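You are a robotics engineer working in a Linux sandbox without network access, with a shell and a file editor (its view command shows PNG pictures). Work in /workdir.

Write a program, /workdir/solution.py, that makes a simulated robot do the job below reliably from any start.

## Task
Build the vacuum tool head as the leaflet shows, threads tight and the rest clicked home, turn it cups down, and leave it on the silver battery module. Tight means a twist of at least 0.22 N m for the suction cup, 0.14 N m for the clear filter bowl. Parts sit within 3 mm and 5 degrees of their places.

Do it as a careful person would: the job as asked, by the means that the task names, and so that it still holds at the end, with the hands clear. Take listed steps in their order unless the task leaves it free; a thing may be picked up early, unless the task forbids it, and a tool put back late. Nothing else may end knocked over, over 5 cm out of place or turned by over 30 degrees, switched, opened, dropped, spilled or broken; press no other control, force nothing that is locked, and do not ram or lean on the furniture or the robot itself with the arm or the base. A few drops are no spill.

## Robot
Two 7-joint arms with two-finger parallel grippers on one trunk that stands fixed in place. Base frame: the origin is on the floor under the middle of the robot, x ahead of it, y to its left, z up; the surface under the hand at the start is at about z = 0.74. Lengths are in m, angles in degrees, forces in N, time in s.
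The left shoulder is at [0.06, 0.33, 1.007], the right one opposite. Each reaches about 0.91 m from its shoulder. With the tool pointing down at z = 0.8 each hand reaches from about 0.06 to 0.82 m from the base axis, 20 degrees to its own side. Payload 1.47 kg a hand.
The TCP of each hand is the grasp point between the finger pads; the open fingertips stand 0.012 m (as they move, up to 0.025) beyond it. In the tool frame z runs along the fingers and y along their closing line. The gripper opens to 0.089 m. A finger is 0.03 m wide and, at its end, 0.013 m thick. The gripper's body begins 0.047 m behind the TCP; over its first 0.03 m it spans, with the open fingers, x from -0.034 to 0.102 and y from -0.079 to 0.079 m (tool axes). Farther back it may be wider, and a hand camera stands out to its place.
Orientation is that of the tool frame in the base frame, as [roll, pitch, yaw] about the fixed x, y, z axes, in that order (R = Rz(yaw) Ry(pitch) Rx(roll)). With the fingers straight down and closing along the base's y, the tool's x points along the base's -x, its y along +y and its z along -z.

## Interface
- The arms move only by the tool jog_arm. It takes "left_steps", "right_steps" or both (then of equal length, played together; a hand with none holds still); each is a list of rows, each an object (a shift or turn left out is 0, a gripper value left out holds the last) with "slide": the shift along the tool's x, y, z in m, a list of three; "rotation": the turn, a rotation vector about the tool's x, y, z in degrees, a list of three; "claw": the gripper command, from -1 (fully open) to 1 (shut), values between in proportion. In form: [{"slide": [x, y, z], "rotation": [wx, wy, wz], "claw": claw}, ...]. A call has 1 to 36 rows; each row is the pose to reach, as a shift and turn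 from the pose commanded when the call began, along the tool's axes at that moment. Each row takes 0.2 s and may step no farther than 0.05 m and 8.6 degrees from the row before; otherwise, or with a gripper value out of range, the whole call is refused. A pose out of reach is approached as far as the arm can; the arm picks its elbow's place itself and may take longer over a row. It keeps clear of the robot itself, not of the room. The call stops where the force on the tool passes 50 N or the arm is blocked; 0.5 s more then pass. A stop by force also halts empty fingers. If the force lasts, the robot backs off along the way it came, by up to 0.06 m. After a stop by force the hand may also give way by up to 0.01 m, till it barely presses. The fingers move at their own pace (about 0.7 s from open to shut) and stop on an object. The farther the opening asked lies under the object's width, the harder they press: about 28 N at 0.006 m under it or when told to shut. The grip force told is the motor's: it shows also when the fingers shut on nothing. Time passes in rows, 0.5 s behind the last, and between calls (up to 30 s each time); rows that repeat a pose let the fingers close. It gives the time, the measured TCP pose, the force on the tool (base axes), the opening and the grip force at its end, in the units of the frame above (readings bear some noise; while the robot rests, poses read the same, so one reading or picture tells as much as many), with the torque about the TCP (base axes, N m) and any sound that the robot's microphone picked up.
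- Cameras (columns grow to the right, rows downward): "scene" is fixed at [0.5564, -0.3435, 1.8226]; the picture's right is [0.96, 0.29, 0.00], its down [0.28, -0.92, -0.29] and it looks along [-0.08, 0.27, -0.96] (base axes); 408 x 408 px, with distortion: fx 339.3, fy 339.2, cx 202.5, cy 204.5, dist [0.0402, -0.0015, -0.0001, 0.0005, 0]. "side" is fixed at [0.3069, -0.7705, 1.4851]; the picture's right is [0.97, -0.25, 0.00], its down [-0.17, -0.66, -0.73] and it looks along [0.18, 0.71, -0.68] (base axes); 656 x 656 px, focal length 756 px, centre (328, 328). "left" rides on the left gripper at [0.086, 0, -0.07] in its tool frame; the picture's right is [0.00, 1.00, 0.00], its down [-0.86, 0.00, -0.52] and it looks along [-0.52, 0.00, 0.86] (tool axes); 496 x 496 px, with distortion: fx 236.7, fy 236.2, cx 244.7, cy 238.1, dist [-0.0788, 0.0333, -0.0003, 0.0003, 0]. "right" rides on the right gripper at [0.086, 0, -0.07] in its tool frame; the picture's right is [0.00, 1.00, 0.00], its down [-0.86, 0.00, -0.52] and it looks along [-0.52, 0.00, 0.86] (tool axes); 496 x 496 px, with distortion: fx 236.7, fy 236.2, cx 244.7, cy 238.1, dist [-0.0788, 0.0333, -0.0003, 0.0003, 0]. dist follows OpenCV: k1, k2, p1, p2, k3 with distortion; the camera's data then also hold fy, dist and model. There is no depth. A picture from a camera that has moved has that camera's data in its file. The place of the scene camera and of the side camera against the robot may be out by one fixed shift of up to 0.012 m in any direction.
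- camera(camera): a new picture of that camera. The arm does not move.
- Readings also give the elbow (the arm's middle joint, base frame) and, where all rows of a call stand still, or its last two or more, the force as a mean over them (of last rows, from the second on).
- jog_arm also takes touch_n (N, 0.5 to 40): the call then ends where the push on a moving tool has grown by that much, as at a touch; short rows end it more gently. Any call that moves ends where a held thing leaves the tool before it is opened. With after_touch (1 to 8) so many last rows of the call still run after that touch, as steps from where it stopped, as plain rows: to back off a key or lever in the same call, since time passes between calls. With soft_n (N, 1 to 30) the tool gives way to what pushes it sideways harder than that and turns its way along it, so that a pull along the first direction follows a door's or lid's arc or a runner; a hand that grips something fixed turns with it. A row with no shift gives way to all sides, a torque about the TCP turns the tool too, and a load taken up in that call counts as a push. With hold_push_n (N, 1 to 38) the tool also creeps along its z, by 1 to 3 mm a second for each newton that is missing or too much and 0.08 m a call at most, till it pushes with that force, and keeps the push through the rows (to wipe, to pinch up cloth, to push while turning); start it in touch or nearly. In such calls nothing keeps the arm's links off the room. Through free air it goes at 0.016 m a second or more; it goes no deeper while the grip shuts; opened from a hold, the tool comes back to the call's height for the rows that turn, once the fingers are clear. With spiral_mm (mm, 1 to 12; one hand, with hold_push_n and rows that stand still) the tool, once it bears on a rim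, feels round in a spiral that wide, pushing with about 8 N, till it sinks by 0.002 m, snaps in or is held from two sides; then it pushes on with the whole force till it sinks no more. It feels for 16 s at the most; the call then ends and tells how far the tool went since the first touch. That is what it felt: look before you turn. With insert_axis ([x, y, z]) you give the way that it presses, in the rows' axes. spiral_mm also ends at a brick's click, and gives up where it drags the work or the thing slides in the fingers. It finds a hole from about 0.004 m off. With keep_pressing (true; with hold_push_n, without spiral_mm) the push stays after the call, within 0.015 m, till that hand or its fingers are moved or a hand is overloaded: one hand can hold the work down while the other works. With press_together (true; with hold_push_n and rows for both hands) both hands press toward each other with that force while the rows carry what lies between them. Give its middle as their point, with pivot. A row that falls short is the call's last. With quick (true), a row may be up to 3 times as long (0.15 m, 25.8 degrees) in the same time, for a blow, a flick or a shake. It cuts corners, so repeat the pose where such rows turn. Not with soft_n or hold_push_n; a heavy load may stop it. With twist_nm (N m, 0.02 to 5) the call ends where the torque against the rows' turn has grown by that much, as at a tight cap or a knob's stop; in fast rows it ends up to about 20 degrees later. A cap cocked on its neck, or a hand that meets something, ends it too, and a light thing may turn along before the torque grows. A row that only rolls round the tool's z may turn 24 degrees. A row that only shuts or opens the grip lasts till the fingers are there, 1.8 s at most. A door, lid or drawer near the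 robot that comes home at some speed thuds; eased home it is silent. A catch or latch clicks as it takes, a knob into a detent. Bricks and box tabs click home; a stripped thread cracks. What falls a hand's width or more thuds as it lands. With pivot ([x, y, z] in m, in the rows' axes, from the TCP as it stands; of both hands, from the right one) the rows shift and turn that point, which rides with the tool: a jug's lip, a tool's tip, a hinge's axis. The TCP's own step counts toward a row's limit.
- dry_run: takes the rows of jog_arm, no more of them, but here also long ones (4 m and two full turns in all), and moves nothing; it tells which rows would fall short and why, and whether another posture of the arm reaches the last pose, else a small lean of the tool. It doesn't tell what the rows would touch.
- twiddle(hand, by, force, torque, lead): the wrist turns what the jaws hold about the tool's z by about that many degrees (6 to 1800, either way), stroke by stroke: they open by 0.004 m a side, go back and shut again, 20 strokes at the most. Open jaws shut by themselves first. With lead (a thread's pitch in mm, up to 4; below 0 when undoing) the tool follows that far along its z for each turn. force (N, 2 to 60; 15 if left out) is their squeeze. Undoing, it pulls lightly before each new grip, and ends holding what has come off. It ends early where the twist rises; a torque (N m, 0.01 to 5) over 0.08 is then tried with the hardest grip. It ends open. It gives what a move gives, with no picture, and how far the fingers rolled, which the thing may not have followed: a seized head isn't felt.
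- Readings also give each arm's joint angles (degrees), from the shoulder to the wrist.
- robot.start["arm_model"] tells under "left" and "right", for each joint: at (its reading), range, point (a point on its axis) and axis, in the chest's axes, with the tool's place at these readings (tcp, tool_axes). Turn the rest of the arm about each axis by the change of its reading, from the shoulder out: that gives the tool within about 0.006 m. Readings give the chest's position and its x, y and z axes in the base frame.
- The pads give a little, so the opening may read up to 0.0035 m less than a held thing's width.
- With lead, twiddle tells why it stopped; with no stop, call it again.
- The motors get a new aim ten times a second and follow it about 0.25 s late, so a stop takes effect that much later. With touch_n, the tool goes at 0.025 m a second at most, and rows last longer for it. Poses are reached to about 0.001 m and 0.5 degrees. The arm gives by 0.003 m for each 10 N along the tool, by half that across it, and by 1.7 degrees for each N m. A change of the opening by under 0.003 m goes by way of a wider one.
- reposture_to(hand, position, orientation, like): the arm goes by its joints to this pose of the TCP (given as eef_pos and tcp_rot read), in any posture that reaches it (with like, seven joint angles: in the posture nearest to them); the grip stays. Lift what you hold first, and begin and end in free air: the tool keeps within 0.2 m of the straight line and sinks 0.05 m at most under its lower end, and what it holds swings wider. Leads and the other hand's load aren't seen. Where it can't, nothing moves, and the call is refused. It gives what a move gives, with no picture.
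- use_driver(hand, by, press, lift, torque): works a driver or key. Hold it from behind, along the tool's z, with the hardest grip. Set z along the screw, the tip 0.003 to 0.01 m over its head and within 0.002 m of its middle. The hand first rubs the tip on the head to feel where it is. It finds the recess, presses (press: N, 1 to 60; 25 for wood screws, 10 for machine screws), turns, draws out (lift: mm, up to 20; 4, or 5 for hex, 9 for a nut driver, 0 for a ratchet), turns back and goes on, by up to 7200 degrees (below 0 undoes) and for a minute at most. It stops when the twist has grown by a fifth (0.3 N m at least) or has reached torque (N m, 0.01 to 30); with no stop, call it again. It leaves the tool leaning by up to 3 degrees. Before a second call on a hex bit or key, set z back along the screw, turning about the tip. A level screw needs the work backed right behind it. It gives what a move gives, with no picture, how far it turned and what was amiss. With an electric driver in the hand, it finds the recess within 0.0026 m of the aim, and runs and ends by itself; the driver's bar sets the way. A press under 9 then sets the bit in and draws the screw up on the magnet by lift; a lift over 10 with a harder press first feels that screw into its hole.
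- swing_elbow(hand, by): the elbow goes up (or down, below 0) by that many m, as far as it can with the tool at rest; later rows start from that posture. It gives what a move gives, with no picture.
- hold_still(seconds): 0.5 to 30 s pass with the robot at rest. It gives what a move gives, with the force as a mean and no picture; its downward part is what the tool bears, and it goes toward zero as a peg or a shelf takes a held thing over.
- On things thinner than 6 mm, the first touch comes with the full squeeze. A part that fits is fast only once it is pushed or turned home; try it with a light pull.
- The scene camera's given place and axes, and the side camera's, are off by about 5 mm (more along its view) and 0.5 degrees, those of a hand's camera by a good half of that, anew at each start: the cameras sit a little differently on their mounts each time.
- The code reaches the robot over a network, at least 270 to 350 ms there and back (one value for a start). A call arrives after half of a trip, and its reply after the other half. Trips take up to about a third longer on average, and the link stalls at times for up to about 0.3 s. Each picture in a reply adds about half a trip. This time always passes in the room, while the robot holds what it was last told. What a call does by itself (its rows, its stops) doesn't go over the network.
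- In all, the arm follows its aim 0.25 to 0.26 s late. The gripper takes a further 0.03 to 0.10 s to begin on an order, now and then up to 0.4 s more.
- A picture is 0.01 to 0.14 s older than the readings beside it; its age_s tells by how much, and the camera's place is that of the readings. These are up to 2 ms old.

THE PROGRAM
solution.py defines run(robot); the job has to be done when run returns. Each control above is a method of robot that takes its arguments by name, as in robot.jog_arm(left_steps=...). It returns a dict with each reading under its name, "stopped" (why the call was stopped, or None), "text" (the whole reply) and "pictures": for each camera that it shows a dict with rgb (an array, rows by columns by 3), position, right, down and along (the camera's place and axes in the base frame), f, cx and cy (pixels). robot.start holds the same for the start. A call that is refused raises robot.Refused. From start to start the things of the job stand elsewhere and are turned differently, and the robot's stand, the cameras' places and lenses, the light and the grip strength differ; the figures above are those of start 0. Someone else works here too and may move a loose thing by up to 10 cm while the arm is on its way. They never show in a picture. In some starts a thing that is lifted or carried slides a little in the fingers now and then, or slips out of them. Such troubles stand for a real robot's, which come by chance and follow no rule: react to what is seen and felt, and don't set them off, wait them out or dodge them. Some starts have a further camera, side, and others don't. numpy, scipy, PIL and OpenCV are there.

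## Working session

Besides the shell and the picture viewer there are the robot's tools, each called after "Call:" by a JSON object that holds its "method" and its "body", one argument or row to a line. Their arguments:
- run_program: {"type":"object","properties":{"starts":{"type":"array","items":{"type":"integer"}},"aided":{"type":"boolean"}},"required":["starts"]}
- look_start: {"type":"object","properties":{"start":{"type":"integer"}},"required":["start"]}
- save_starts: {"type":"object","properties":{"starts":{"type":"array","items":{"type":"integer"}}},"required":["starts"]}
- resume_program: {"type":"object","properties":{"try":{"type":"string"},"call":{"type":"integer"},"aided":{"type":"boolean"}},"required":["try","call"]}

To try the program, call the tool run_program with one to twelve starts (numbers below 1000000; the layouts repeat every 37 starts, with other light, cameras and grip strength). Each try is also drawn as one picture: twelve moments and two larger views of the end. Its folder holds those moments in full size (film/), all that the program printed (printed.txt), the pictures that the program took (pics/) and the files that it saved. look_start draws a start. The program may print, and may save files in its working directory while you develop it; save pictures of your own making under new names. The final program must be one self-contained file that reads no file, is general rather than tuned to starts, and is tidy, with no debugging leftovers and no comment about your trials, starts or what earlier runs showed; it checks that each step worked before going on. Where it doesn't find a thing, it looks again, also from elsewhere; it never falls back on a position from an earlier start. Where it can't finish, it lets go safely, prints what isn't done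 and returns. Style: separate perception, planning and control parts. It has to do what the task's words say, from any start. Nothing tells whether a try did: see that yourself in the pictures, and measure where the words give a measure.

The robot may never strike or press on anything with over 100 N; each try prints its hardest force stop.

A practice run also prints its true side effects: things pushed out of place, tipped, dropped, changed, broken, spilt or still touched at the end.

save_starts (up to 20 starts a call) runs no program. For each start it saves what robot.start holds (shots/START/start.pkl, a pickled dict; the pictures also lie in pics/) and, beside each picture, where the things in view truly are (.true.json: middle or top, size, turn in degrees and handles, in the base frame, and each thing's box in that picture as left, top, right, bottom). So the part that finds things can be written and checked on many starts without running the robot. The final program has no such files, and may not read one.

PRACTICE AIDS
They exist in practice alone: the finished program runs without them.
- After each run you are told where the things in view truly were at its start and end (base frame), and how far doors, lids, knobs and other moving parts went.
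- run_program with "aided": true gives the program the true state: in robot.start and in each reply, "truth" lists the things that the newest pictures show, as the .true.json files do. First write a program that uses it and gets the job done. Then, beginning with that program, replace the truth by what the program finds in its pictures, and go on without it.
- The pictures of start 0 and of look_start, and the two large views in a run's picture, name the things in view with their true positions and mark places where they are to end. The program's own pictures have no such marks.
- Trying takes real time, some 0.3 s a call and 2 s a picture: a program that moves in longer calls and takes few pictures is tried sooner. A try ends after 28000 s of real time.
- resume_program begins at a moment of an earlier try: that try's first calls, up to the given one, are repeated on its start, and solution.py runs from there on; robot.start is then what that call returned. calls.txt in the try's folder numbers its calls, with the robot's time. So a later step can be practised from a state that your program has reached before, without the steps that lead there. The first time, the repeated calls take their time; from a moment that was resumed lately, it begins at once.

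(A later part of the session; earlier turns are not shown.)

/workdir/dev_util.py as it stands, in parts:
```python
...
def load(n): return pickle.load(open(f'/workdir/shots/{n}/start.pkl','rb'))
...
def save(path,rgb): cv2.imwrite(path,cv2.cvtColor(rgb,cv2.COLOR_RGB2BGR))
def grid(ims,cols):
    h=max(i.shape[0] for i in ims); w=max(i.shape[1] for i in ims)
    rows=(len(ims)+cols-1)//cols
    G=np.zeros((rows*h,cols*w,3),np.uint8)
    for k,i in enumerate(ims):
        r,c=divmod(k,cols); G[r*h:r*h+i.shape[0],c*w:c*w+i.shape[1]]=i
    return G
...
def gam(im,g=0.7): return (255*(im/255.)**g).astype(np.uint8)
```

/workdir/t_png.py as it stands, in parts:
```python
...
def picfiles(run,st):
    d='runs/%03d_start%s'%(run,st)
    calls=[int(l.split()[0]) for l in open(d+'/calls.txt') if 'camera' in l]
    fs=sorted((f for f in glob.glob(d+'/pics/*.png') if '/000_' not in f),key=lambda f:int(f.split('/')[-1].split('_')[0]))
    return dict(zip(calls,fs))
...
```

```bash
cd /workdir && cat e14_body.py; cat build.sh; cat t_hd.py; cat t_n.py; cat t_png.py; cat t_pics.py; ls runs | tail -14; ls runs/030_start172
```

```text
def true_head(robot, scene):
    truth = robot.camera(camera='scene')['truth']; things = {}
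    for t in truth:
        if 'centre' in t: things.setdefault(t['name'], []).append(t['centre'])
    model = [(s.kind.name, s.point(s.home) + UP * s.kind.height / 2) for s in scene.seats if s.kind is not FILTER] + [('tool head frame', UP * 0.038)]
    seen = [(n, np.array(c)) for n, cs in things.items() for c in cs if any(n == m for m, _ in model)]
    if 'tool head frame' not in things or len(seen) < 5: return None, []
    B = np.array([c for _, c in seen]); A = np.array([p for _, p in model]); same = np.array([[n == m for m, _ in model] for n, _ in seen]); best = None
    for R in Rotation.random(60, random_state=1).as_matrix():
        pose = Pose(things['tool head frame'][0] - R @ (UP * 0.038), R)
        for k in range(8):
            d = np.where(same, np.linalg.norm(B[:, None] - pose(A), axis=2), 9); j = d.argmin(1); e = d.min(1); w = 1 / (1 + (e / (0.1 * 0.6 ** k)) ** 2)
            a, b = np.average(A[j], 0, w), np.average(B, 0, w); R = Rotation.align_vectors(B - b, A[j] - a, w)[0].as_matrix(); pose = Pose(b - R @ a, R)
        c = np.minimum(e, 0.02).sum()
        if best is None or c < best[0]: best = c, pose, [(n, (b * 1000).round()) for (n, b), x in zip(seen, e) if x > 0.006]
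    return best[1:]
def dropper(robot, job, count, seed):
    import sys
    rng = np.random.default_rng(seed); state = dict(left=count, phase=None)
    def let_fall(hand, where):
        state['left'] -= 1; state['phase'] = None; note('DROP', where, job.grip.pose.p * 1000, 'tilt %.0f' % tilt_of(hand.pose))
        hand.set_opening(min(job.grip.width + 0.02, FULL_OPENING)); robot.hold_still(seconds=1)
        raise Setback('the held thing left the tool (on purpose)')
    carry = Hand.carry
    def carrying(hand, goal, opening=None):
        who = sys._getframe(1).f_code.co_name; grip = job.grip
        if grip and grip.hand is hand and state['left'] > 0 and job.link.readings['clock'] < 2900 and not job.scene.due_seat:
            turning = np.linalg.norm(hand.aim.change_to(goal)[3:]) > 1.2
            phase = (hand.name + (' turn' if turning else ' carry')) if who == 'hand_over' else 'module' if who == 'stand_head' and sys._getframe(2).f_code.co_name == 'stand_on_module' else None
            if phase == 'module' and rng.random() < 0.65:
                up = tool_pose(handover_point(job.scene.bench), 0); carry(hand, up); sign = rng.choice([1, 1, -1]); yaw = rng.uniform(-60, 80) if sign > 0 else rng.uniform(0, 60)
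                p = up.p - UP * 0.09 - (0.04 if sign < 0 else 0) * np.array([1, 0, 0]) + [0, 0.04, 0]
                carry(hand, tool_pose(p + UP * 0.09, yaw)); carry(hand, tool_pose(p, yaw, rng.uniform(55, 75) if sign > 0 else -rng.uniform(40, 50))); let_fall(hand, 'rolled')
            if phase == 'module':
                y = job.scene.module.p[1] + 0.139 + rng.uniform(-0.075, 0.11); a, b = hand.aim, goal
                if a.p[1] < y: a = at_height(tool_pose(handover_point(job.scene.bench), 0), HANDOVER_Z)
                share = np.clip((y - a.p[1]) / (b.p[1] - a.p[1]), 0, 1); carry(hand, a.varied(a.change_to(b) * share)); let_fall(hand, 'edge %.0f' % ((y - job.scene.module.p[1] - 0.139) * 1000))
            if phase and phase == state['phase']:
                carry(hand, hand.aim.varied(hand.aim.change_to(goal) * rng.uniform(0.1, 0.55))); let_fall(hand, phase)
        carry(hand, goal, opening)
    Hand.carry = carrying
    def hook(seat, where):
        if where == 'lifted': state['phase'] = rng.choice(['left carry', 'left turn', 'right turn', 'module'], p=[.0, .2, .1, .7])
        if where == 'found':
            pose, off = true_head(robot, job.scene)
            if pose is None: return note('TRUE none')
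            err = job.scene.frame.change_to(pose); note('TRUE', pose.p * 1000, pose.R[:, 0], pose.R[:, 2], 'err %.1f mm %.1f deg' % (np.linalg.norm(err[:3]) * 1000, np.degrees(np.linalg.norm(err[3:]))), 'OFF %s' % off if off else '')
            if np.linalg.norm(err[:3]) > 0.015 or np.linalg.norm(err[3:]) > 0.2: note('WRONG'); job.scene.frame = pose
    job.hook = hook
    fetch, bring, now, plan = job.fetch, job.bring, [None], list(rng.choice(14, 3, replace=False))
    def fetching(seat):
        now[0] = None; fetch(seat); now[0] = seat
    def bringing(goal):
        key = job.scene.seats.index(now[0]) if now[0] else None
        if key in plan:
            plan.remove(key); hand = job.grip.hand
            route = skimming(hand.route(goal), job.grip, job.scene.obstacles()); hand.rise(route[0].p[2] - hand.aim.p[2])
            hand.follow(route[:1 + int(rng.uniform(0, 1) * len(route))])
            hand.move(hand.aim @ Pose((0, 0, 0), turn('y', rng.choice([-1, 1]) * rng.uniform(3, 12))))
            note('DROP PART', job.grip.kind.name, job.grip.pose.p * 1000)
            hand.set_opening(min(job.grip.width + 0.01, FULL_OPENING)); robot.hold_still(seconds=1); hand.set_opening(0)
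            raise Setback('the held thing left the tool (staged)')
        bring(goal)
    job.fetch, job.bring = fetching, bringing
    advance = job.advance
    def advancing():
        if job.link.readings['clock'] > 3500: raise RuntimeError('out of time')
        try: advance()
        except Setback as s:
            if 'on purpose' not in str(s): raise
            job.clear_hands(); job.look_again()
    job.advance = advancing
def experiment(robot):
    job = Job(robot); dropper(robot, job, 4, int(robot.start['left_eef_pos'][0] * 1e4))
    for stage in (job.do, job.leave):
        try:
            stage()
        except Setback as reason:
            print(f"Giving up, as {reason}.")
    print("Not done: " + "; ".join(job.undone()) + "." if job.undone() else "The head is built and stands on the module.")
#!/bin/bash
# build.sh [experiment file]: src -> core.py (no DEV lines); solution.py = src + experiment + dev harness
cd /workdir; cat src/[a-g]_*.py > _dev.py; grep -v '# DEV$' _dev.py > core.py; cat _dev.py $1 devtail.py > solution.py; python3 -m py_compile solution.py
import sys,re,glob
run=int(sys.argv[1]); lim=int(sys.argv[2]); 
for d in sorted(glob.glob('runs/%03d_start*'%run)):
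    if sys.argv[3:] and d.split('start')[-1] not in sys.argv[3:]: continue
    out=[]; sup=''
    for l in open(d+'/trace.txt'):
        l=l.strip()
        if not l.startswith('#'): continue
        l=l[2:]; nums=[float(x) for x in re.findall(r'-?\d+\.?\d*(?:e-?\d+)?',l)]
        if l.startswith('DROP'): out.append('\n  D '+re.sub(r'\[.*\] ','',l[5:]))
        elif l.startswith('find head'): sup=l.split()[2]
        elif l.startswith('TRUE ['):
            import numpy as np
            out.append('[%.0f %.0f %.0f z%.0f xz%.2f s%s e%.0f/%.0f%s]'%(*nums[:3],np.degrees(np.arccos(np.clip(nums[8],-1,1))),nums[5],sup,nums[9],nums[10],' OFF' if 'OFF' in l else ''))
        elif l.startswith('PICK HEAD'): out.append('P'+l.split()[2][0]+l.split()[3])
        elif l.startswith('WRONG'): out.append('WRONG')
        elif l.startswith('SETBACK') and out: out.append('SB('+l[8:48]+')')
    print(d[-3:],' '.join(out[:lim]))
"""t_n.py RUN START first last [width]: notes and stops of a trace between line numbers"""
import sys
run, s, a, b = sys.argv[1], sys.argv[2], int(sys.argv[3]), int(sys.argv[4]); w=int(sys.argv[5]) if len(sys.argv)>5 else 200
L=open(f'runs/{int(run):03d}_start{s}/trace.txt').read().split('\n'); n=0
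for i,l in enumerate(L,1):
    if l[:1].isdigit(): n=l.split()[0]
    if a<=i<=b and (l.startswith('   #') or 'left the tool' in l or 'short' in l): print(i,f'c{n}',l.strip()[:w].replace('np.float64','').replace('np.int64',''))
import sys,glob
from dev_util import *
# usage: RUN START n1 n2 ... [full]   (call numbers as in calls.txt)
def picfiles(run,st):
    d='runs/%03d_start%s'%(run,st)
    calls=[int(l.split()[0]) for l in open(d+'/calls.txt') if 'camera' in l]
    fs=sorted((f for f in glob.glob(d+'/pics/*.png') if '/000_' not in f),key=lambda f:int(f.split('/')[-1].split('_')[0]))
    return dict(zip(calls,fs))
if __name__=='__main__':
  full='full' in sys.argv; ims=[]; F=picfiles(int(sys.argv[1]),sys.argv[2])
  for n in [a for a in sys.argv[3:] if a.isdigit()]:
    im=cv2.imread(F[int(n)])[...,::-1]
    im=im.copy() if full else cv2.resize(im[150:350,145:345],None,fx=2,fy=2,interpolation=cv2.INTER_CUBIC)
    im=gam(im,0.8); cv2.putText(im,n,(5,20),0,.7,(255,255,0),2); ims.append(im)
  save('v/a.png',grid(ims,min(3 if full else 4,len(ims))))
import pickle,sys
from dev_util import *
# usage: RUN START n1 n2 ... [full]  (call numbers) ; crops around the fingers
L=[x for x in pickle.load(open('runs/%03d_start%s/log.pkl'%(int(sys.argv[1]),sys.argv[2]),'rb')) if x[0]!='dry_run']
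full='full' in sys.argv
ims=[]
for n in [a for a in sys.argv[3:] if a.isdigit()]:
    im=list(L[int(n)][2]['pictures'].values())[0]['rgb']
    im=im.copy() if full else cv2.resize(im[150:350,145:345],None,fx=2,fy=2,interpolation=cv2.INTER_CUBIC)
    im=gam(im,0.8); cv2.putText(im,n,(5,20),0,.7,(255,255,0),2); ims.append(im)
save('v/a.png',grid(ims,min(3 if full else 4,len(ims))))
029_start160
029_start162
030_start151
030_start154
030_start162
030_start163
030_start164
030_start166
030_start167
030_start168
030_start170
030_start172
030_start174
030_start176
calls.txt
film
film.png
log.pkl
pics
printed.txt
solution.py
trace.txt
```

```bash
cd /workdir && sed -n 304,340p src/c_perception.py; cat devtail.py | head -70; for s in 151 154 167 170 172 174; do echo "== $s"; grep -nE 'SETBACK|DROP|examined|found|SET DOWN|PICK HEAD|PUT HEAD' runs/030_start$s/trace.txt | cut -c1-170 | tail -22; done
```

```text
# -------------------------------------------------------------------- loose parts

@dataclass
class Ground:
    """A level that parts rest on, and its colours."""
    level: float
    colours: tuple = ()


ON_BENCH = Ground(BENCH_Z, (BENCH,))
ON_PLATE = Ground(BENCH_Z + PLATE_TOP * MM, (METAL, BENCH))


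@dataclass(eq=False)
class Part:
    kind: Kind
    pose: Pose
    score: float = 1.0      # how well its colours and edges agree with the pictures
    evidence: float = 0.0   # edge points that the pictures bear out, less those that they do not

    @cached_property
    def body(self):
        return Body(self.kind.solids, self.pose)

    @property
    def middle(self):
        return self.pose(UP * self.kind.height / 2)

    @property
    def lowest(self):
        return self.body.corners[:, 2].min()

    @property
    def upright(self):
        return self.pose.R[2, 2] > 0.95



# ---- development harness
import pickle as _pickle, time as _time, traceback as _tb, sys as _sys
np.set_printoptions(precision=2, suppress=True, linewidth=200)
class _Proxy:
    def __init__(s, robot):
        s._r = robot; s.start = robot.start; s.log = [('start', {}, robot.start)]; s.Refused = robot.Refused; s.out = open('trace.txt', 'w'); s.n = 0
    def __getattr__(s, name):
        def f(**kw):
            who = [fr.name for fr in _tb.extract_stack()[:-1] if fr.name not in ('call', 'play', 'follow', 'experiment', 'f', 'run', '<module>', '_run_code', '_run_module_as_main', '_main', 'attempt', 'do', 'build')]
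            r = getattr(s._r, name)(**kw)
            if name != 'dry_run': s.n += 1
            s.log.append((name, kw, r))
            h = kw.get('hand') or kw.get('camera') or ('left' if 'left_steps' in kw else 'right')
            txt = '%d %s %s %s %s' % (s.n, h[0], name, '>'.join(who[-3:]), {k: v for k, v in kw.items() if k not in ('hand', 'camera', 'left_steps', 'right_steps', 'position', 'orientation', 'like')} or '')
            if name == 'dry_run':
                if 'short' in r['text']: s.note('dry', r['text'][:200])
                return r
            if h + '_eef_pos' in r:
                ex = [l[:230] for l in r['text'].split('\n') if not l.startswith(('clock', 'left_', 'right_', 'chest', 'left j', 'right j', 'stops so', 'stopped in'))]
                txt += ' t=%.0f p%s r%s F%s T%s o%.1f g%.0f %s' % (r['clock'], np.array(r[h + '_eef_pos']) * 1000, r[h + '_tcp_rot'], np.round(r.get(h + '_mean force', r[h + '_wrist_force']), 1), r[h + '_wrist_torque'], r[h + '_opening'] * 1000, r[h + '_grip_force'], ' | '.join(ex) + ' ' + str(r['stopped'] or '')[:70])
            s.out.write(txt + '\n'); s.out.flush()
            return r
        return f
    def note(s, *a):
        t = '   # ' + ' '.join(str(x) for x in a); s.out.write(t + '\n'); s.out.flush()
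    def dump(s):
        _pickle.dump(s.log, open('log.pkl', 'wb'))
_main = globals().get('experiment') or run
def run(robot):
    global note
    p = _Proxy(robot); note = p.note
    try: _main(p)
    finally:
        p.dump(); print('cpu %.0f' % _time.process_time())
def tr(robot,*names,near=None,fallen=False):
    r=next((x[2] for x in robot.log[::-1] if 'truth' in x[2]),{}); out=[]
    for t in r.get('truth',[]):
        if fallen and not (t.get('tilt') or 'frame' in t['name']): continue
        if any(n in t['name'] for n in names) and (near is None or apart(t.get('centre',t.get('top')),near)<0.13): out.append('%s %s y%s t%s %s'%(t['name'].split()[-1],t.get('centre'),t['yaw'],t.get('tilt'),t.get('foot_top_z')))
    note(*out)
== 151
739:   # SETBACK the fingers cannot get at the fallen red spacer
774:   # found suction cup [698.69 -44.94 758.  ] 1.00 [0. 0. 1.]
775:   # found suction cup [632.81 118.21 758.  ] 0.99 [0. 0. 1.]
776:   # found suction cup [491.3  150.66 758.  ] 0.98 [0. 0. 1.]
777:   # found suction cup [675.16 279.94 758.  ] 0.96 [0. 0. 1.]
778:   # found red spacer [523.89 -11.   776.8 ] 0.90 [-0.67  0.75  0.  ]
786:   # examined red spacer [524.38 -11.25 776.8 ] [ 0.66 -0.75  0.  ] [(1.0, 267)]
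787:   # SETBACK the fingers cannot get at the fallen red spacer
819:   # found suction cup [675.18 280.67 758.  ] 1.00 [0. 0. 1.]
820:   # found suction cup [698.57 -45.31 758.  ] 0.99 [0. 0. 1.]
821:   # found suction cup [491.34 150.58 758.  ] 0.99 [0. 0. 1.]
822:   # found suction cup [632.97 118.63 758.  ] 0.98 [0. 0. 1.]
823:   # found red spacer [524.36 -11.33 776.8 ] 0.99 [ 0.66 -0.75  0.  ]
831:   # examined red spacer [524.24 -11.08 776.8 ] [-0.66  0.75  0.  ] [(1.0, 275)]
832:   # SETBACK the fingers cannot get at the fallen red spacer
870:   # found suction cup [698.65 -45.25 758.  ] 1.00 [0. 0. 1.]
871:   # found suction cup [632.9  118.17 758.  ] 0.99 [0. 0. 1.]
872:   # found suction cup [491.23 150.57 758.  ] 0.98 [0. 0. 1.]
873:   # found suction cup [675.22 280.01 758.  ] 0.97 [0. 0. 1.]
874:   # found red spacer [523.92 -11.12 776.8 ] 0.90 [-0.66  0.75  0.  ]
882:   # examined red spacer [524.14 -10.86 776.8 ] [-0.67  0.75  0.  ] [(0.99, 272)]
883:   # SETBACK the fingers cannot get at the fallen red spacer
== 154
257:   # found red spacer [705.12 467.93 760.01] 0.87 [0. 0. 1.]
258:   # found red spacer [779.58 398.72 760.01] 0.86 [0. 0. 1.]
259:   # found orange tipped sensor [702.23 -19.15 758.  ] 0.85 [0. 0. 1.]
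260:   # found white filter [609.53  74.79 752.01] 0.82 [0. 0. 1.]
261:   # found suction cup [434.77 344.23 758.  ] 0.81 [0. 0. 1.]
262:   # found red spacer [395.1  415.74 760.01] 0.87 [0. 0. 1.]
269:   # SETBACK the fingers of the left hand met something
301:   # found yellow ejector [728.06  70.7  757.5 ] 1.00 [0. 0. 1.]
302:   # found black silencer [555.12 311.48 752.01] 1.00 [0. 0. 1.]
303:   # found suction cup [434.99 343.9  758.  ] 0.98 [0. 0. 1.]
304:   # found suction cup [519.74 379.89 758.  ] 0.97 [0. 0. 1.]
305:   # found suction cup [597.21 403.34 758.  ] 0.93 [0. 0. 1.]
306:   # found suction cup [560.74 529.93 758.  ] 0.90 [0. 0. 1.]
307:   # found orange tipped sensor [701.88 -19.27 758.  ] 0.89 [0. 0. 1.]
308:   # found clear filter bowl [447.18 437.88 759.01] 0.88 [0. 0. 1.]
309:   # found orange tipped sensor [766.56 221.76 758.  ] 0.87 [0. 0. 1.]
310:   # found red spacer [779.64 398.83 760.01] 0.87 [0. 0. 1.]
311:   # found red spacer [394.5  415.18 760.01] 0.84 [0. 0. 1.]
312:   # found red spacer [515.21 303.71 760.01] 0.82 [0. 0. 1.]
313:   # found red spacer [705.14 468.09 760.01] 0.78 [0. 0. 1.]
314:   # found white filter [609.35  75.05 752.01] 0.66 [0. 0. 1.]
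321:   # SETBACK the fingers of the left hand met something
== 167
536:   # found suction cup [683.6  97.9 758. ] 0.99 [0. 0. 1.]
537:   # found suction cup [456.35 360.82 758.  ] 0.99 [0. 0. 1.]
538:   # found suction cup [560.54 210.4  758.  ] 0.98 [0. 0. 1.]
539:   # found red spacer [395.13 172.6  749.8 ] 0.90 [0.74 0.67 0.  ]
547:   # examined red spacer [395.   172.58 749.8 ] [0.73 0.68 0.  ] [(1.0, 282)]
555:   # SET DOWN [450. 225. 740.] yaw 225 z [ 0.  0. -1.] cost 0.31
570:   # examined red spacer [450.65 226.09 749.8 ] [0.71 0.7  0.  ] [(1.0, 276)]
578:   # SET DOWN [450. 225. 740.] yaw 105 z [-0.  0. -1.] cost 0.31
594:   # examined red spacer [450.27 225.9  749.8 ] [0.97 0.26 0.  ] [(1.0, 246)]
602:   # SET DOWN [450. 225. 740.] yaw -45 z [ 0. -0. -1.] cost 0.08
617:   # examined red spacer [449.98 226.21 749.8 ] [-0.71 -0.71  0.  ] [(1.0, 257)]
625:   # SET DOWN [450. 225. 740.] yaw 225 z [ 0.35  0.35 -0.87] cost 1.04
644:   # examined red spacer [451.43 224.77 760.01] [0. 0. 1.] [(0.85, 333)]
738:   # DROP PART suction cup [518.82 126.81 869.68]
742:   # SETBACK the held thing left the tool (staged)
779:   # found suction cup [456.75 360.77 758.  ] 0.99 [0. 0. 1.]
811:   # SETBACK no suction cup is to be seen
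854:   # SETBACK no suction cup is to be seen
892:   # SETBACK no suction cup is to be seen
933:   # SETBACK no suction cup is to be seen
970:   # SETBACK no suction cup is to be seen
1012:   # SETBACK no suction cup is to be seen
== 170
419:   # found red spacer [453.11 321.39 760.01] 0.81 [0. 0. 1.]
420:   # found red spacer [346.57 177.85 760.01] 0.80 [0. 0. 1.]
421:   # found clear filter bowl [527.1  -73.25 757.6 ] 0.78 [ 0.  0. -1.]
431:   # examined clear filter bowl [527.5  -73.96 759.01] [0. 0. 1.] [(0.73, 177), (0.39, -162)]
478:   # SETBACK the clear filter bowl does not go in
480:   # SET DOWN [525. -75. 740.] yaw 29 z [ 0.01  0.   -1.  ] cost 0.01
512:   # found yellow ejector [659.   277.26 757.5 ] 1.00 [0. 0. 1.]
513:   # found black silencer [598.24  26.5  752.01] 1.00 [0. 0. 1.]
514:   # found suction cup [578.31 290.36 758.  ] 1.00 [0. 0. 1.]
515:   # found suction cup [572.09 161.8  758.  ] 0.99 [0. 0. 1.]
516:   # found suction cup [562.05 387.22 758.  ] 0.99 [0. 0. 1.]
517:   # found suction cup [590.42  91.42 758.  ] 0.93 [0. 0. 1.]
518:   # found red spacer [ 710.11 -108.64  760.01] 0.89 [0. 0. 1.]
519:   # found orange tipped sensor [548.4    0.47 758.  ] 0.87 [0. 0. 1.]
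520:   # found orange tipped sensor [599.74 -91.96 758.  ] 0.86 [0. 0. 1.]
521:   # found clear filter bowl [524.13 -74.07 757.6 ] 0.85 [ 0.  0. -1.]
522:   # found red spacer [346.79 177.35 760.01] 0.81 [0. 0. 1.]
523:   # found red spacer [452.44 321.18 760.01] 0.81 [0. 0. 1.]
524:   # found red spacer [483.96 269.03 760.01] 0.66 [0. 0. 1.]
535:   # examined clear filter bowl [524.07 -74.63 759.01] [0. 0. 1.] [(0.74, 196), (0.37, -180)]
583:   # SETBACK the clear filter bowl does not go in
585:   # SET DOWN [525. -75. 740.] yaw 29 z [ 0.  0. -1.] cost 0.01
== 172
675:   # examined suction cup [645.69 197.18 758.06] [-0.34  0.93  0.12] [(0.93, 290)]
684:   # SET DOWN [650. 200. 740.] yaw -72 z [-0.14  0.43 -0.89] cost 0.81
698:   # examined suction cup [649.2  201.29 758.  ] [0. 0. 1.] [(1.0, 268)]
706:   # SET DOWN [550. 125. 740.] yaw -23 z [ 0.  0. -1.] cost 0.01
728:   # DROP PART suction cup [582.98 -42.52 854.93]
732:   # SETBACK the held thing left the tool (staged)
775:   # found suction cup [790.21 236.84 758.06] 0.74 [ 0.99 -0.1   0.12]
786:   # examined suction cup [790.   238.7  758.06] [ 0.99 -0.07  0.12] [(0.93, 274)]
794:   # SET DOWN [700. 250. 740.] yaw 113 z [-0.13  0.31 -0.94] cost 0.79
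809:   # examined suction cup [700.23 250.01 758.06] [-0.41  0.9   0.12] [(0.96, 316)]
818:   # SET DOWN [700. 250. 740.] yaw 263 z [ 0.05  0.44 -0.9 ] cost 0.88
832:   # examined suction cup [699.29 250.12 758.  ] [0. 0. 1.] [(1.0, 269)]
840:   # SET DOWN [550. 125. 740.] yaw -23 z [ 0.  0. -1.] cost 0.01
1259:   # DROP left turn [580.75  33.36 939.53] tilt 33
1348:   # DROP left turn [580.54  29.51 947.53] tilt 45
1438:   # DROP left turn [580.77  30.73 952.97] tilt 49
1461:   # SETBACK the head is not to be seen
1490:   # SETBACK the head is not to be seen
1514:   # SETBACK the head is not to be seen
1539:   # SETBACK the head is not to be seen
1562:   # SETBACK the head is not to be seen
1587:   # SETBACK the head is not to be seen
== 174
217:   # found orange tipped sensor [627.06 -18.83 758.  ] 0.93 [0. 0. 1.]
218:   # found orange tipped sensor [ 792.07 -160.84  758.  ] 0.90 [0. 0. 1.]
219:   # found clear filter bowl [637.53 320.22 759.01] 0.89 [0. 0. 1.]
220:   # found red spacer [649.9  262.16 760.01] 0.87 [0. 0. 1.]
221:   # found red spacer [469.42 239.18 760.01] 0.85 [0. 0. 1.]
222:   # found red spacer [745.05  52.35 760.01] 0.85 [0. 0. 1.]
223:   # found red spacer [596.47 120.01 760.01] 0.84 [0. 0. 1.]
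225:   # SETBACK no white filter is to be seen
252:   # found yellow ejector [743.32  -0.56 757.5 ] 1.00 [0. 0. 1.]
253:   # found suction cup [658.41 160.97 758.  ] 1.00 [0. 0. 1.]
254:   # found suction cup [714.78 -60.64 758.  ] 0.99 [0. 0. 1.]
255:   # found suction cup [828.95 189.92 758.  ] 0.98 [0. 0. 1.]
256:   # found suction cup [505.67 294.25 758.  ] 0.97 [0. 0. 1.]
257:   # found clear filter bowl [637.04 320.56 759.01] 0.96 [0. 0. 1.]
258:   # found black silencer [463.82  -9.2  752.01] 0.94 [0. 0. 1.]
259:   # found orange tipped sensor [626.52 -18.77 758.  ] 0.91 [0. 0. 1.]
260:   # found orange tipped sensor [ 792.1 -160.7  758. ] 0.90 [0. 0. 1.]
261:   # found red spacer [649.33 262.05 760.01] 0.87 [0. 0. 1.]
262:   # found red spacer [744.96  52.62 760.01] 0.85 [0. 0. 1.]
263:   # found red spacer [595.99 120.17 760.01] 0.83 [0. 0. 1.]
264:   # found red spacer [469.47 237.48 760.01] 0.77 [0. 0. 1.]
266:   # SETBACK no white filter is to be seen
```

```bash
cd /workdir && grep -nE 'SETBACK|DROP|TAKE|SET DOWN|filter' runs/030_start154/trace.txt | cut -c1-200 | head -40; sed -n 262,270p runs/030_start154/trace.txt | cut -c1-300; echo; sed -n 1436,1466p runs/030_start172/trace.txt | cut -c1-260
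```

```text
41:   # found clear filter bowl [447.6  438.72 759.01] 0.89 [0. 0. 1.]
47:   # found white filter [768.41  58.32 752.01] 0.79 [0. 0. 1.]
53:   # TAKE white filter left [768.41  58.32 740.01] yaw -21 z [ 0.24 -0.09 -0.97] cost 0.98
61:   # SET DOWN [650.  50. 740.] yaw -25 z [ 0.24 -0.11 -0.97] cost 0.38
69:   # TAKE white filter left [650.28  51.32 740.  ] yaw -25 z [ 0.  0. -1.] cost 0.00
79:   # DROP PART white filter [644.86  54.33 804.76]
83:   # SETBACK the held thing left the tool (staged)
84:   # frame [0.567, 0.117, 0.778] y-139.0 t0 [0.74, 0.816] filter [0.61, 0.075, 0.752] y41.0 t180 [0.74, 0.764]
118:   # found clear filter bowl [447.18 437.86 759.01] 0.86 [0. 0. 1.]
124:   # found white filter [609.31  74.72 752.01] 0.70 [0. 0. 1.]
125:   # TAKE white filter left [609.31  74.72 740.01] yaw -45 z [ 0.  0. -1.] cost 6.24
131:   # SETBACK the fingers of the left hand met something
132:   # frame [0.567, 0.117, 0.778] y-139.0 t0 [0.74, 0.816] filter [0.61, 0.075, 0.752] y41.0 t180 [0.74, 0.764]
162:   # found clear filter bowl [448.08 438.58 759.01] 0.96 [0. 0. 1.]
168:   # found white filter [609.59  75.08 752.01] 0.80 [0. 0. 1.]
171:   # TAKE white filter left [609.59  75.08 740.01] yaw -45 z [ 0.  0. -1.] cost 6.28
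177:   # SETBACK the fingers of the left hand met something
178:   # frame [0.567, 0.117, 0.778] y-139.0 t0 [0.74, 0.816] filter [0.61, 0.075, 0.752] y41.0 t180 [0.74, 0.764]
211:   # found clear filter bowl [447.23 438.04 759.01] 0.87 [0. 0. 1.]
217:   # sits white filter [ 0.69  0.21 28.72] [34 34 47] 0.37 372
218:   # found white filter [609.68  75.1  752.01] 0.92 [0. 0. 1.]
219:   # TAKE white filter left [609.68  75.1  740.01] yaw -45 z [ 0.  0. -1.] cost 6.34
225:   # SETBACK the fingers of the left hand met something
226:   # frame [0.567, 0.117, 0.778] y-139.0 t0 [0.74, 0.816] filter [0.61, 0.075, 0.752] y41.0 t180 [0.74, 0.764]
254:   # found clear filter bowl [448.   437.93 759.01] 0.94 [0. 0. 1.]
260:   # found white filter [609.53  74.79 752.01] 0.82 [0. 0. 1.]
263:   # TAKE white filter left [609.53  74.79 740.01] yaw -45 z [ 0.  0. -1.] cost 6.23
269:   # SETBACK the fingers of the left hand met something
270:   # frame [0.567, 0.117, 0.778] y-139.0 t0 [0.74, 0.816] filter [0.61, 0.075, 0.752] y41.0 t180 [0.74, 0.764]
308:   # found clear filter bowl [447.18 437.88 759.01] 0.88 [0. 0. 1.]
314:   # found white filter [609.35  75.05 752.01] 0.66 [0. 0. 1.]
315:   # TAKE white filter left [609.35  75.05 740.01] yaw -45 z [ 0.  0. -1.] cost 6.35
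321:   # SETBACK the fingers of the left hand met something
322:   # frame [0.567, 0.117, 0.778] y-139.0 t0 [0.74, 0.816] filter [0.61, 0.075, 0.752] y41.0 t180 [0.74, 0.764]
   # found red spacer [395.1  415.74 760.01] 0.87 [0. 0. 1.]
   # TAKE white filter left [609.53  74.79 740.01] yaw -45 z [ 0.  0. -1.] cost 6.23
160 l jog_arm take>sight>travel  t=441 p[609.3  74.9 910.5] r[179.9, 0.0, -45.0] F[ 0.  -0.6  0.2] T[-0.01, 0.02, 0.02] o23.5 g0  
161 l jog_arm sight>travel>move {'touch_n': 6} t=446 p[610.1  74.9 820. ] r[179.9, 0.0, -44.9] F[0.  0.1 0. ] T[-0.03, 0.02, 0.0] o23.5 g0  
162 l camera take>sight>look 
   # seen [-0.41  0.79] 0.73
163 l jog_arm fetch>take>descend {'touch_n': 5} t=449 p[609.8  74.5 803.1] r[179.8, 0.1, -44.9] F[-0.3  0.5  1.4] T[0.06, 0.03, -0.01] o23.5 g0  stopped in row 7 (left hand): the force on the tool changed by as much
   # SETBACK the fingers of the left hand met something
   # frame [0.567, 0.117, 0.778] y-139.0 t0 [0.74, 0.816] filter [0.61, 0.075, 0.752] y41.0 t180 [0.74, 0.764]

1041 l jog_arm hand_over>carrying>carry  t=2560 p[580.   78.3 989.7] r[179.8, -0.1, 0.0] F[-0.3  0.1 -7.5] T[0.22, -0.02, 0.03] o31.5 g28  
1042 l jog_arm hand_over>carrying>carry  t=2563 p[581.4  98.1 975.7] r[130.6, -0.1, 0.1] F[-0.2  0.5 -7.4] T[0.31, 0.0, 0.04] o31.5 g28  
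   # DROP left turn [580.77  30.73 952.97] tilt 49
1043 l jog_arm carrying>let_fall>set_opening  t=2564 p[581.3  97.6 973.9] r[131.2, -0.1, 0.0] F[ 0.  -0.3 -7.4] T[0.32, -0.04, -0.02] o52.7 g3  
1044 r hold_still hand_over>carrying>let_fall {'seconds': 1} t=2566 p[ 330.7 -479.9 1050.6] r[179.9, 0.1, -29.9] F[-0.  -0.1  0. ] T[0.02, 0.02, 0.02] o88.8 g0  
1045 l jog_arm wide_views>park>travel  t=2570 p[ 330.8  481.2 1047.8] r[179.5, 0.0, 30.1] F[-0.3 -0.4 -7.6] T[-0.04, -0.03, 0.0] o51.6 g0  
1046 r jog_arm look_again>wide_views>travel  t=2572 p[ 471.5 -329.5 1048.9] r[179.9, -24.9, 0.0] F[-0.6  0.5  0.6] T[0.02, 0.02, -0.05] o88.8 g0  
1047 r camera look_again>wide_views>look 
1048 r jog_arm look_again>wide_views>travel  t=2576 p[ 599.4 -102.3 1052.5] r[-179.6, -25.2, 23.0] F[ 0.2 -0.1 -0.4] T[0.02, -0.01, 0.02] o88.8 g0  
1049 r camera look_again>wide_views>look 
1050 r jog_arm wide_views>park>travel  t=2582 p[ 329.7 -477.2 1049.4] r[179.6, -0.3, -30.2] F[-0.5  0.5 -0.6] T[-0.05, 0.0, 0.0] o88.8 g0  
1051 l jog_arm look_again>wide_views>travel  t=2584 p[ 470.  327. 1048.] r[179.1, -24.1, 0.3] F[-0.3  0.2 -7. ] T[-0.45, 0.21, 0.04] o85.4 g0  
1052 l camera look_again>wide_views>look 
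1053 l jog_arm look_again>wide_views>travel  t=2587 p[ 659.4  261.3 1050.2] r[-179.6, -24.9, -6.8] F[ 0.4  0.  -6.1] T[-0.44, 0.26, -0.01] o85.5 g0  
1054 l camera look_again>wide_views>look 
1055 l jog_arm look_again>wide_views>travel  t=2590 p[ 548.9   72.1 1049.1] r[-179.7, -24.9, -28.0] F[ 0.5  0.6 -7.8] T[-0.32, 0.35, 0.01] o85.5 g0  
1056 l camera look_again>wide_views>look 
   # find head 0.13 474 [436.51 399.99 871.84] [0.75 0.57 0.32] [-0.62  0.78  0.08]
1057 l jog_arm look_again>views_around>travel  t=2609 p[ 430.   423.6 1050. ] r[-179.8, 0.2, -74.6] F[-0.6 -0.8 -6.6] T[-0.08, 0.41, 0.0] o86.7 g0  
1058 l camera look_again>views_around>look 
1059 l jog_arm look_again>views_around>travel  t=2613 p[ 413.8  395.6 1048.2] r[179.6, -25.4, 10.9] F[ 0.3  0.5 -7.4] T[-0.45, 0.07, 0.01] o86.7 g0  
1060 l camera look_again>views_around>look 
1061 l jog_arm look_again>views_around>travel  t=2618 p[ 438.2  374.6 1050.9] r[179.4, -0.6, 95.2] F[ 0.9 -0.5 -7.5] T[0.04, -0.39, 0.0] o86.9 g0  
1062 l camera look_again>views_around>look 
   # find head 0.15 1783 [375.82 358.2  835.21] [ 0.53 -0.45 -0.72] [-0.85 -0.28 -0.45]
   # SETBACK the head is not to be seen
   # frame [0.384, 0.368, 0.979] y12.0 t57 [0.874, 1.084] spacer [0.341, 0.393, 1.052] y177.0 t57 [1.032, 1.072] spacer [0.427, 0.411, 0.915] y-11.0 t123 [0.894, 0.935] spacer [0.356, 0.326, 1.053] y160.0 t57 [1.031, 1.074] spacer [0.442, 0.346, 0.914] y103.0 
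1063 l jog_arm wide_views>park>travel  t=2651 p[ 328.1  480.2 1052. ] r[179.9, -0.1, 29.6] F[-1.4 -0.5 -7.9] T[-0.31, -0.18, 0.01] o87.6 g0  
1064 r jog_arm look_again>wide_views>travel  t=2655 p[ 658.5 -361.2 1050.9] r[-179.8, -25.1, -3.0] F[-0.2  0.1 -0.8] T[-0.01, 0.02, -0.01] o88.8 g0  
1065 r camera look_again>wide_views>look 
1066 r jog_arm look_again>wide_views>travel  t=2659 p[ 700.5  -78.5 1050.9] r[-179.8, -29.8, 21.3] F[-0.4  0.4  0.6] T[-0.01, -0.04, -0.02] o88.8 g0  
```

```bash
cd /workdir && export OMP_NUM_THREADS=1 && for s in 151 154 167 170; do echo "== $s"; grep -nE 'camera.*(views_around|sight)' runs/030_start$s/trace.txt | tail -6 | cut -c1-80; done; grep -nE 'DROP|SETBACK' runs/030_start174/trace.txt | head -3; sed -n '/DROP PART/,+6p' runs/030_start174/trace.txt | cut -c1-250 | head -8;  grep -n TAKE runs/030_start174/trace.txt; cat dsp.py
```

```text
== 151
855:596 l camera inspect>views_around>look 
857:598 l camera inspect>views_around>look 
859:600 l camera inspect>views_around>look 
877:603 l camera stand_up>views_around>look 
879:605 l camera stand_up>views_around>look 
881:607 l camera stand_up>views_around>look 
== 154
247:159 l camera inspect>views_around>look 
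266:162 l camera take>sight>look 
294:186 l camera inspect>views_around>look 
296:188 l camera inspect>views_around>look 
299:191 l camera inspect>views_around>look 
318:194 l camera take>sight>look 
== 167
950:651 l camera inspect>views_around>look 
952:653 l camera inspect>views_around>look 
954:655 l camera inspect>views_around>look 
991:674 l camera inspect>views_around>look 
993:676 l camera inspect>views_around>look 
996:679 l camera inspect>views_around>look 
== 170
507:338 l camera inspect>views_around>look 
509:340 l camera inspect>views_around>look 
530:346 r camera stand_up>views_around>look 
532:348 r camera stand_up>views_around>look 
534:350 r camera stand_up>views_around>look 
539:353 r camera take>sight>look 
61:   # DROP PART white filter [ 469.42 -109.16  835.65]
65:   # SETBACK the held thing left the tool (staged)
108:   # SETBACK no white filter is to be seen
   # DROP PART white filter [ 469.42 -109.16  835.65]
42 r jog_arm lower_into>bringing>set_opening  t=118 p[ 474.  -108.4  867. ] r[179.9, 8.0, 13.5] F[-0.2 -0.  -0.2] T[-0.01, -0.01, 0.01] o28.0 g0  
43 r hold_still push_on>lower_into>bringing {'seconds': 1} t=119 p[ 473.9 -108.4  867. ] r[179.9, 8.0, 13.5] F[ 0.1 -0.2 -0.2] T[0.01, 0.05, -0.01] o28.0 g0  
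44 r jog_arm lower_into>bringing>set_opening  t=121 p[ 473.9 -108.4  867. ] r[179.9, 8.0, 13.5] F[-0.2  0.2 -0.1] T[-0.05, -0.01, 0.01] o0.0 g23  
   # SETBACK the held thing left the tool (staged)
   # frame [0.54, -0.02, 0.778] y-90.0 t0 [0.74, 0.816] filter [-0.256, -0.614, 0.009] y-80.0 t90 [-0.004, 0.021]
45 r jog_arm clear_hands>withdraw>set_opening  t=122 p[ 473.9 -108.4  867. ] r[179.9, 8.0, 13.5] F[-0.2  0.   0.1] T[-0.02, 0.0, 0.01] o8.1 g0  
51:   # TAKE white filter right [ 447.79 -150.62  740.01] yaw 5 z [ 0.  0. -1.] cost 0.20
"""Views from the pics folder of an unaided run."""
import json,pickle,os
import core
from core import *
from t_png import picfiles
from dev_util import *
np.set_printoptions(precision=2, suppress=True, linewidth=200)
def picture(f):
    p=json.load(open(f[:-3]+'json')); p['rgb']=cv2.imread(f)[...,::-1].copy(); return p
class Run:
    def __init__(s,run,st):
        s.F=picfiles(run,st); s.M={'left':Mount(),'right':Mount()}; s.calls=list(s.F)
        f='runs/%03d_start%s/scene.pkl'%(run,st); s.scene=sc=Scene()
        wide=[s.view(n) for n in s.calls[:5]]
        if not os.path.exists(f):
            frame=search_frame(wide,sc.assembly_at)
            for h,ns in (('left',s.calls[5:8]),('right',s.calls[8:11])):
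                far=min((v for v in wide if v.mount is s.M[h]),key=lambda v:apart(v.pose.p,frame.p))
                frame=calibrate([s.view(n) for n in ns]+[far],sc.assembly_at,frame).pose
            pickle.dump([(p.p,p.R) for p in (s.M['left'].pose,s.M['right'].pose,frame,search_module(wide))],open(f,'wb'))
        s.M['left'].pose,s.M['right'].pose,sc.frame,sc.module=[Pose(*x) for x in pickle.load(open(f,'rb'))]
        sc.bench=Bench(wide); sc.leaflet=search_leaflet(wide,sc.bench.bare,sc.fixtures)
    def view(s,n,opening=0.089):
        p=picture(s.F[n]); b=bench_colour(p['rgb'])
        return View(p,s.M['left' if 'left' in s.F[n] else 'right'],BENCH_RGB if b is None else b,opening)
PAL=np.array([[255,0,255],[70,105,105],[0,0,0],[128,128,128],[255,255,255],[200,200,255],[255,0,0],[255,140,0],[255,255,0],[0,0,255],[0,80,0]],np.uint8)
```

```bash
cd /workdir && for s in 163 164 176 162 166 168; do echo "== $s"; grep -nE 'left the tool|fell short' runs/030_start$s/trace.txt | grep -v 'staged\|on purpose' | cut -c1-260; done
```

```text
== 163
1522:1112 r jog_arm stand_head>carrying>carry  t=2799 p[522.2  91.2 905.8] r[179.9, -70.4, 9.0] F[ 0.1  0.9 -0.6] T[0.03, -0.01, 0.02] o0.0 g23  stopped in row 16 (right hand): the held thing left the tool; the comm
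1523:   # SETBACK the right hand did not get there: stopped in row 16 (right hand): the held thing left the tool; the commanded pose is now the measured one
== 164
711:   # SETBACK the left hand did not get there: it fell short
764:   # SETBACK the left hand did not get there: it fell short
1250:915 l jog_arm lift_by_bowl>carrying>carry  t=2120 p[429.8 101.  894.2] r[179.9, -0.3, -5.2] F[ 0.4 -0.1 -0.2] T[0.0, 0.02, 0.02] o0.0 g23  stopped in row 8 (left hand): the held thing left the tool; the comman
1251:   # SETBACK the left hand did not get there: stopped in row 8 (left hand): the held thing left the tool; the commanded pose is now the measured one
1358:   # SETBACK the right hand did not get there: it fell short
1411:1027 r jog_arm stand_head>carrying>carry  t=2492 p[ 551.2 -110.1  993.5] r[-179.8, -0.7, 12.4] F[-0.2  0.2 -0.2] T[0.0, 0.01, 0.0] o0.0 g22  stopped in row 16 (right hand): the held thing left the tool; the comm
1412:   # SETBACK the right hand did not get there: stopped in row 16 (right hand): the held thing left the tool; the commanded pose is now the measured one
== 176
1540:1146 r jog_arm stand_head>carrying>carry  t=2826 p[518.3  93.1 907.2] r[178.2, -71.2, 64.5] F[ 0.3  0.3 -1.5] T[0.01, 0.02, 0.0] o0.0 g22 heard: thud stopped in row 16 (right hand): the held thing left the tool; the comm
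1541:   # SETBACK the right hand did not get there: stopped in row 16 (right hand): the held thing left the tool; the commanded pose is now the measured one
== 162
== 166
1359:   # SETBACK the right hand did not get there: it fell short
== 168
301:   # SETBACK the left hand did not get there: it fell short
```

```bash
cd /workdir && export OMP_NUM_THREADS=1 && cat > t_multi.py <<'E'
"""t_multi.py RUN:START:CALL[:x0,y0,size] ... -> v/a.png"""
import sys
from dev_util import *
from t_png import picfiles
ims=[]
for a in sys.argv[1:]:
    p=a.split(':'); im=cv2.imread(picfiles(int(p[0]),p[1])[int(p[2])])[...,::-1]
    x,y,s=map(int,p[3].split(',')) if len(p)>3 else (120,120,250)
    im=gam(cv2.resize(im[y:y+s,x:x+s],(400,400),interpolation=cv2.INTER_CUBIC),0.8); cv2.putText(im,p[1]+':'+p[2],(5,20),0,.7,(255,255,0),2); ims.append(im)
save('v/a.png',grid(ims,min(4,len(ims))))
E
python t_multi.py 30:151:603 30:151:605 30:151:607 30:154:194 30:167:674 30:167:676 30:167:679 30:154:188 30:170:346:185,150,120 30:170:348:185,170,120 30:170:350:185,150,120 30:170:353:185,190,120
```

```text
Traceback (most recent call last):
  File "/workdir/t_multi.py", line 7, in <module>
    p=a.split(':'); im=cv2.imread(picfiles(int(p[0]),p[1])[int(p[2])])[...,::-1]
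                                  ~~~~~~~~~~~~~~~~~~~~~~~~^^^^^^^^^^^
KeyError: 346
```

View /workdir/v/a.png

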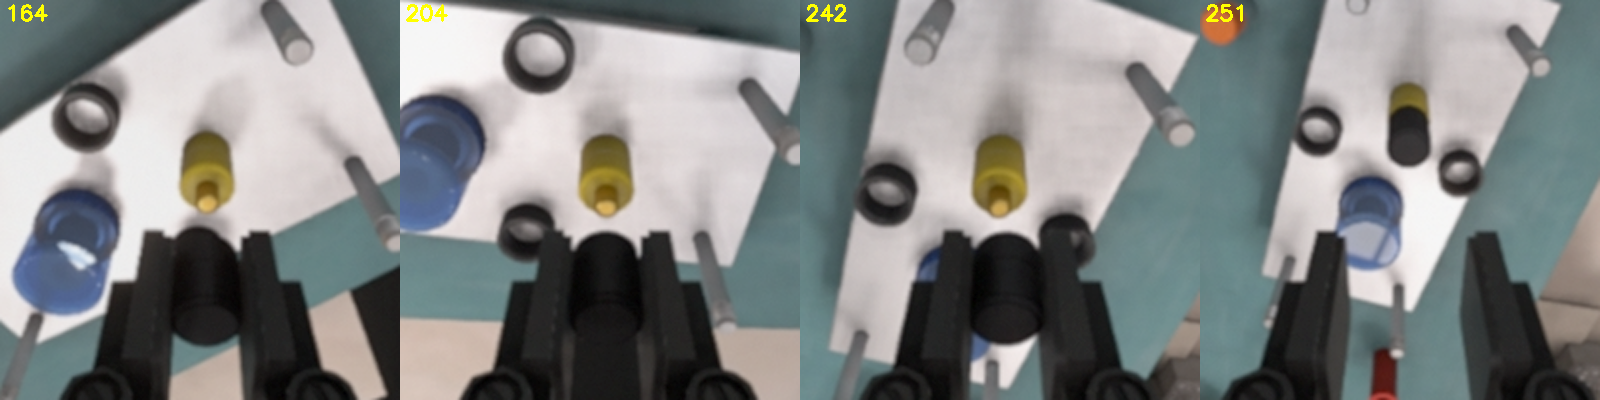

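```bash
cd /workdir && export OMP_NUM_THREADS=1 && cat > t_multi.py <<'E'
"""t_multi.py RUN:START:CALL[:x0,y0,size] ... -> v/a.png (from log.pkl)"""
import sys,pickle
from dev_util import *
ims=[]; logs={}
for a in sys.argv[1:]:
    p=a.split(':'); k=(int(p[0]),p[1])
    if k not in logs: logs={k:[x for x in pickle.load(open('runs/%03d_start%s/log.pkl'%k,'rb')) if x[0]!='dry_run']}
    im=list(logs[k][int(p[2])][2]['pictures'].values())[0]['rgb']
    x,y,s=map(int,p[3].split(',')) if len(p)>3 else (120,120,250)
    im=gam(cv2.resize(im[y:y+s,x:x+s],(400,400),interpolation=cv2.INTER_CUBIC),0.8); cv2.putText(im,p[1]+':'+p[2],(5,20),0,.7,(255,255,0),2); ims.append(im)
save('v/a.png',grid(ims,min(4,len(ims))))
E
python t_multi.py 30:151:603 30:151:605 30:151:607 30:154:194 30:154:188 30:167:674 30:167:676 30:167:679  30:170:346:185,130,120 30:170:348:185,130,120 30:170:350:185,130,120 30:170:353:185,190,120
```

```text
(no output)
```

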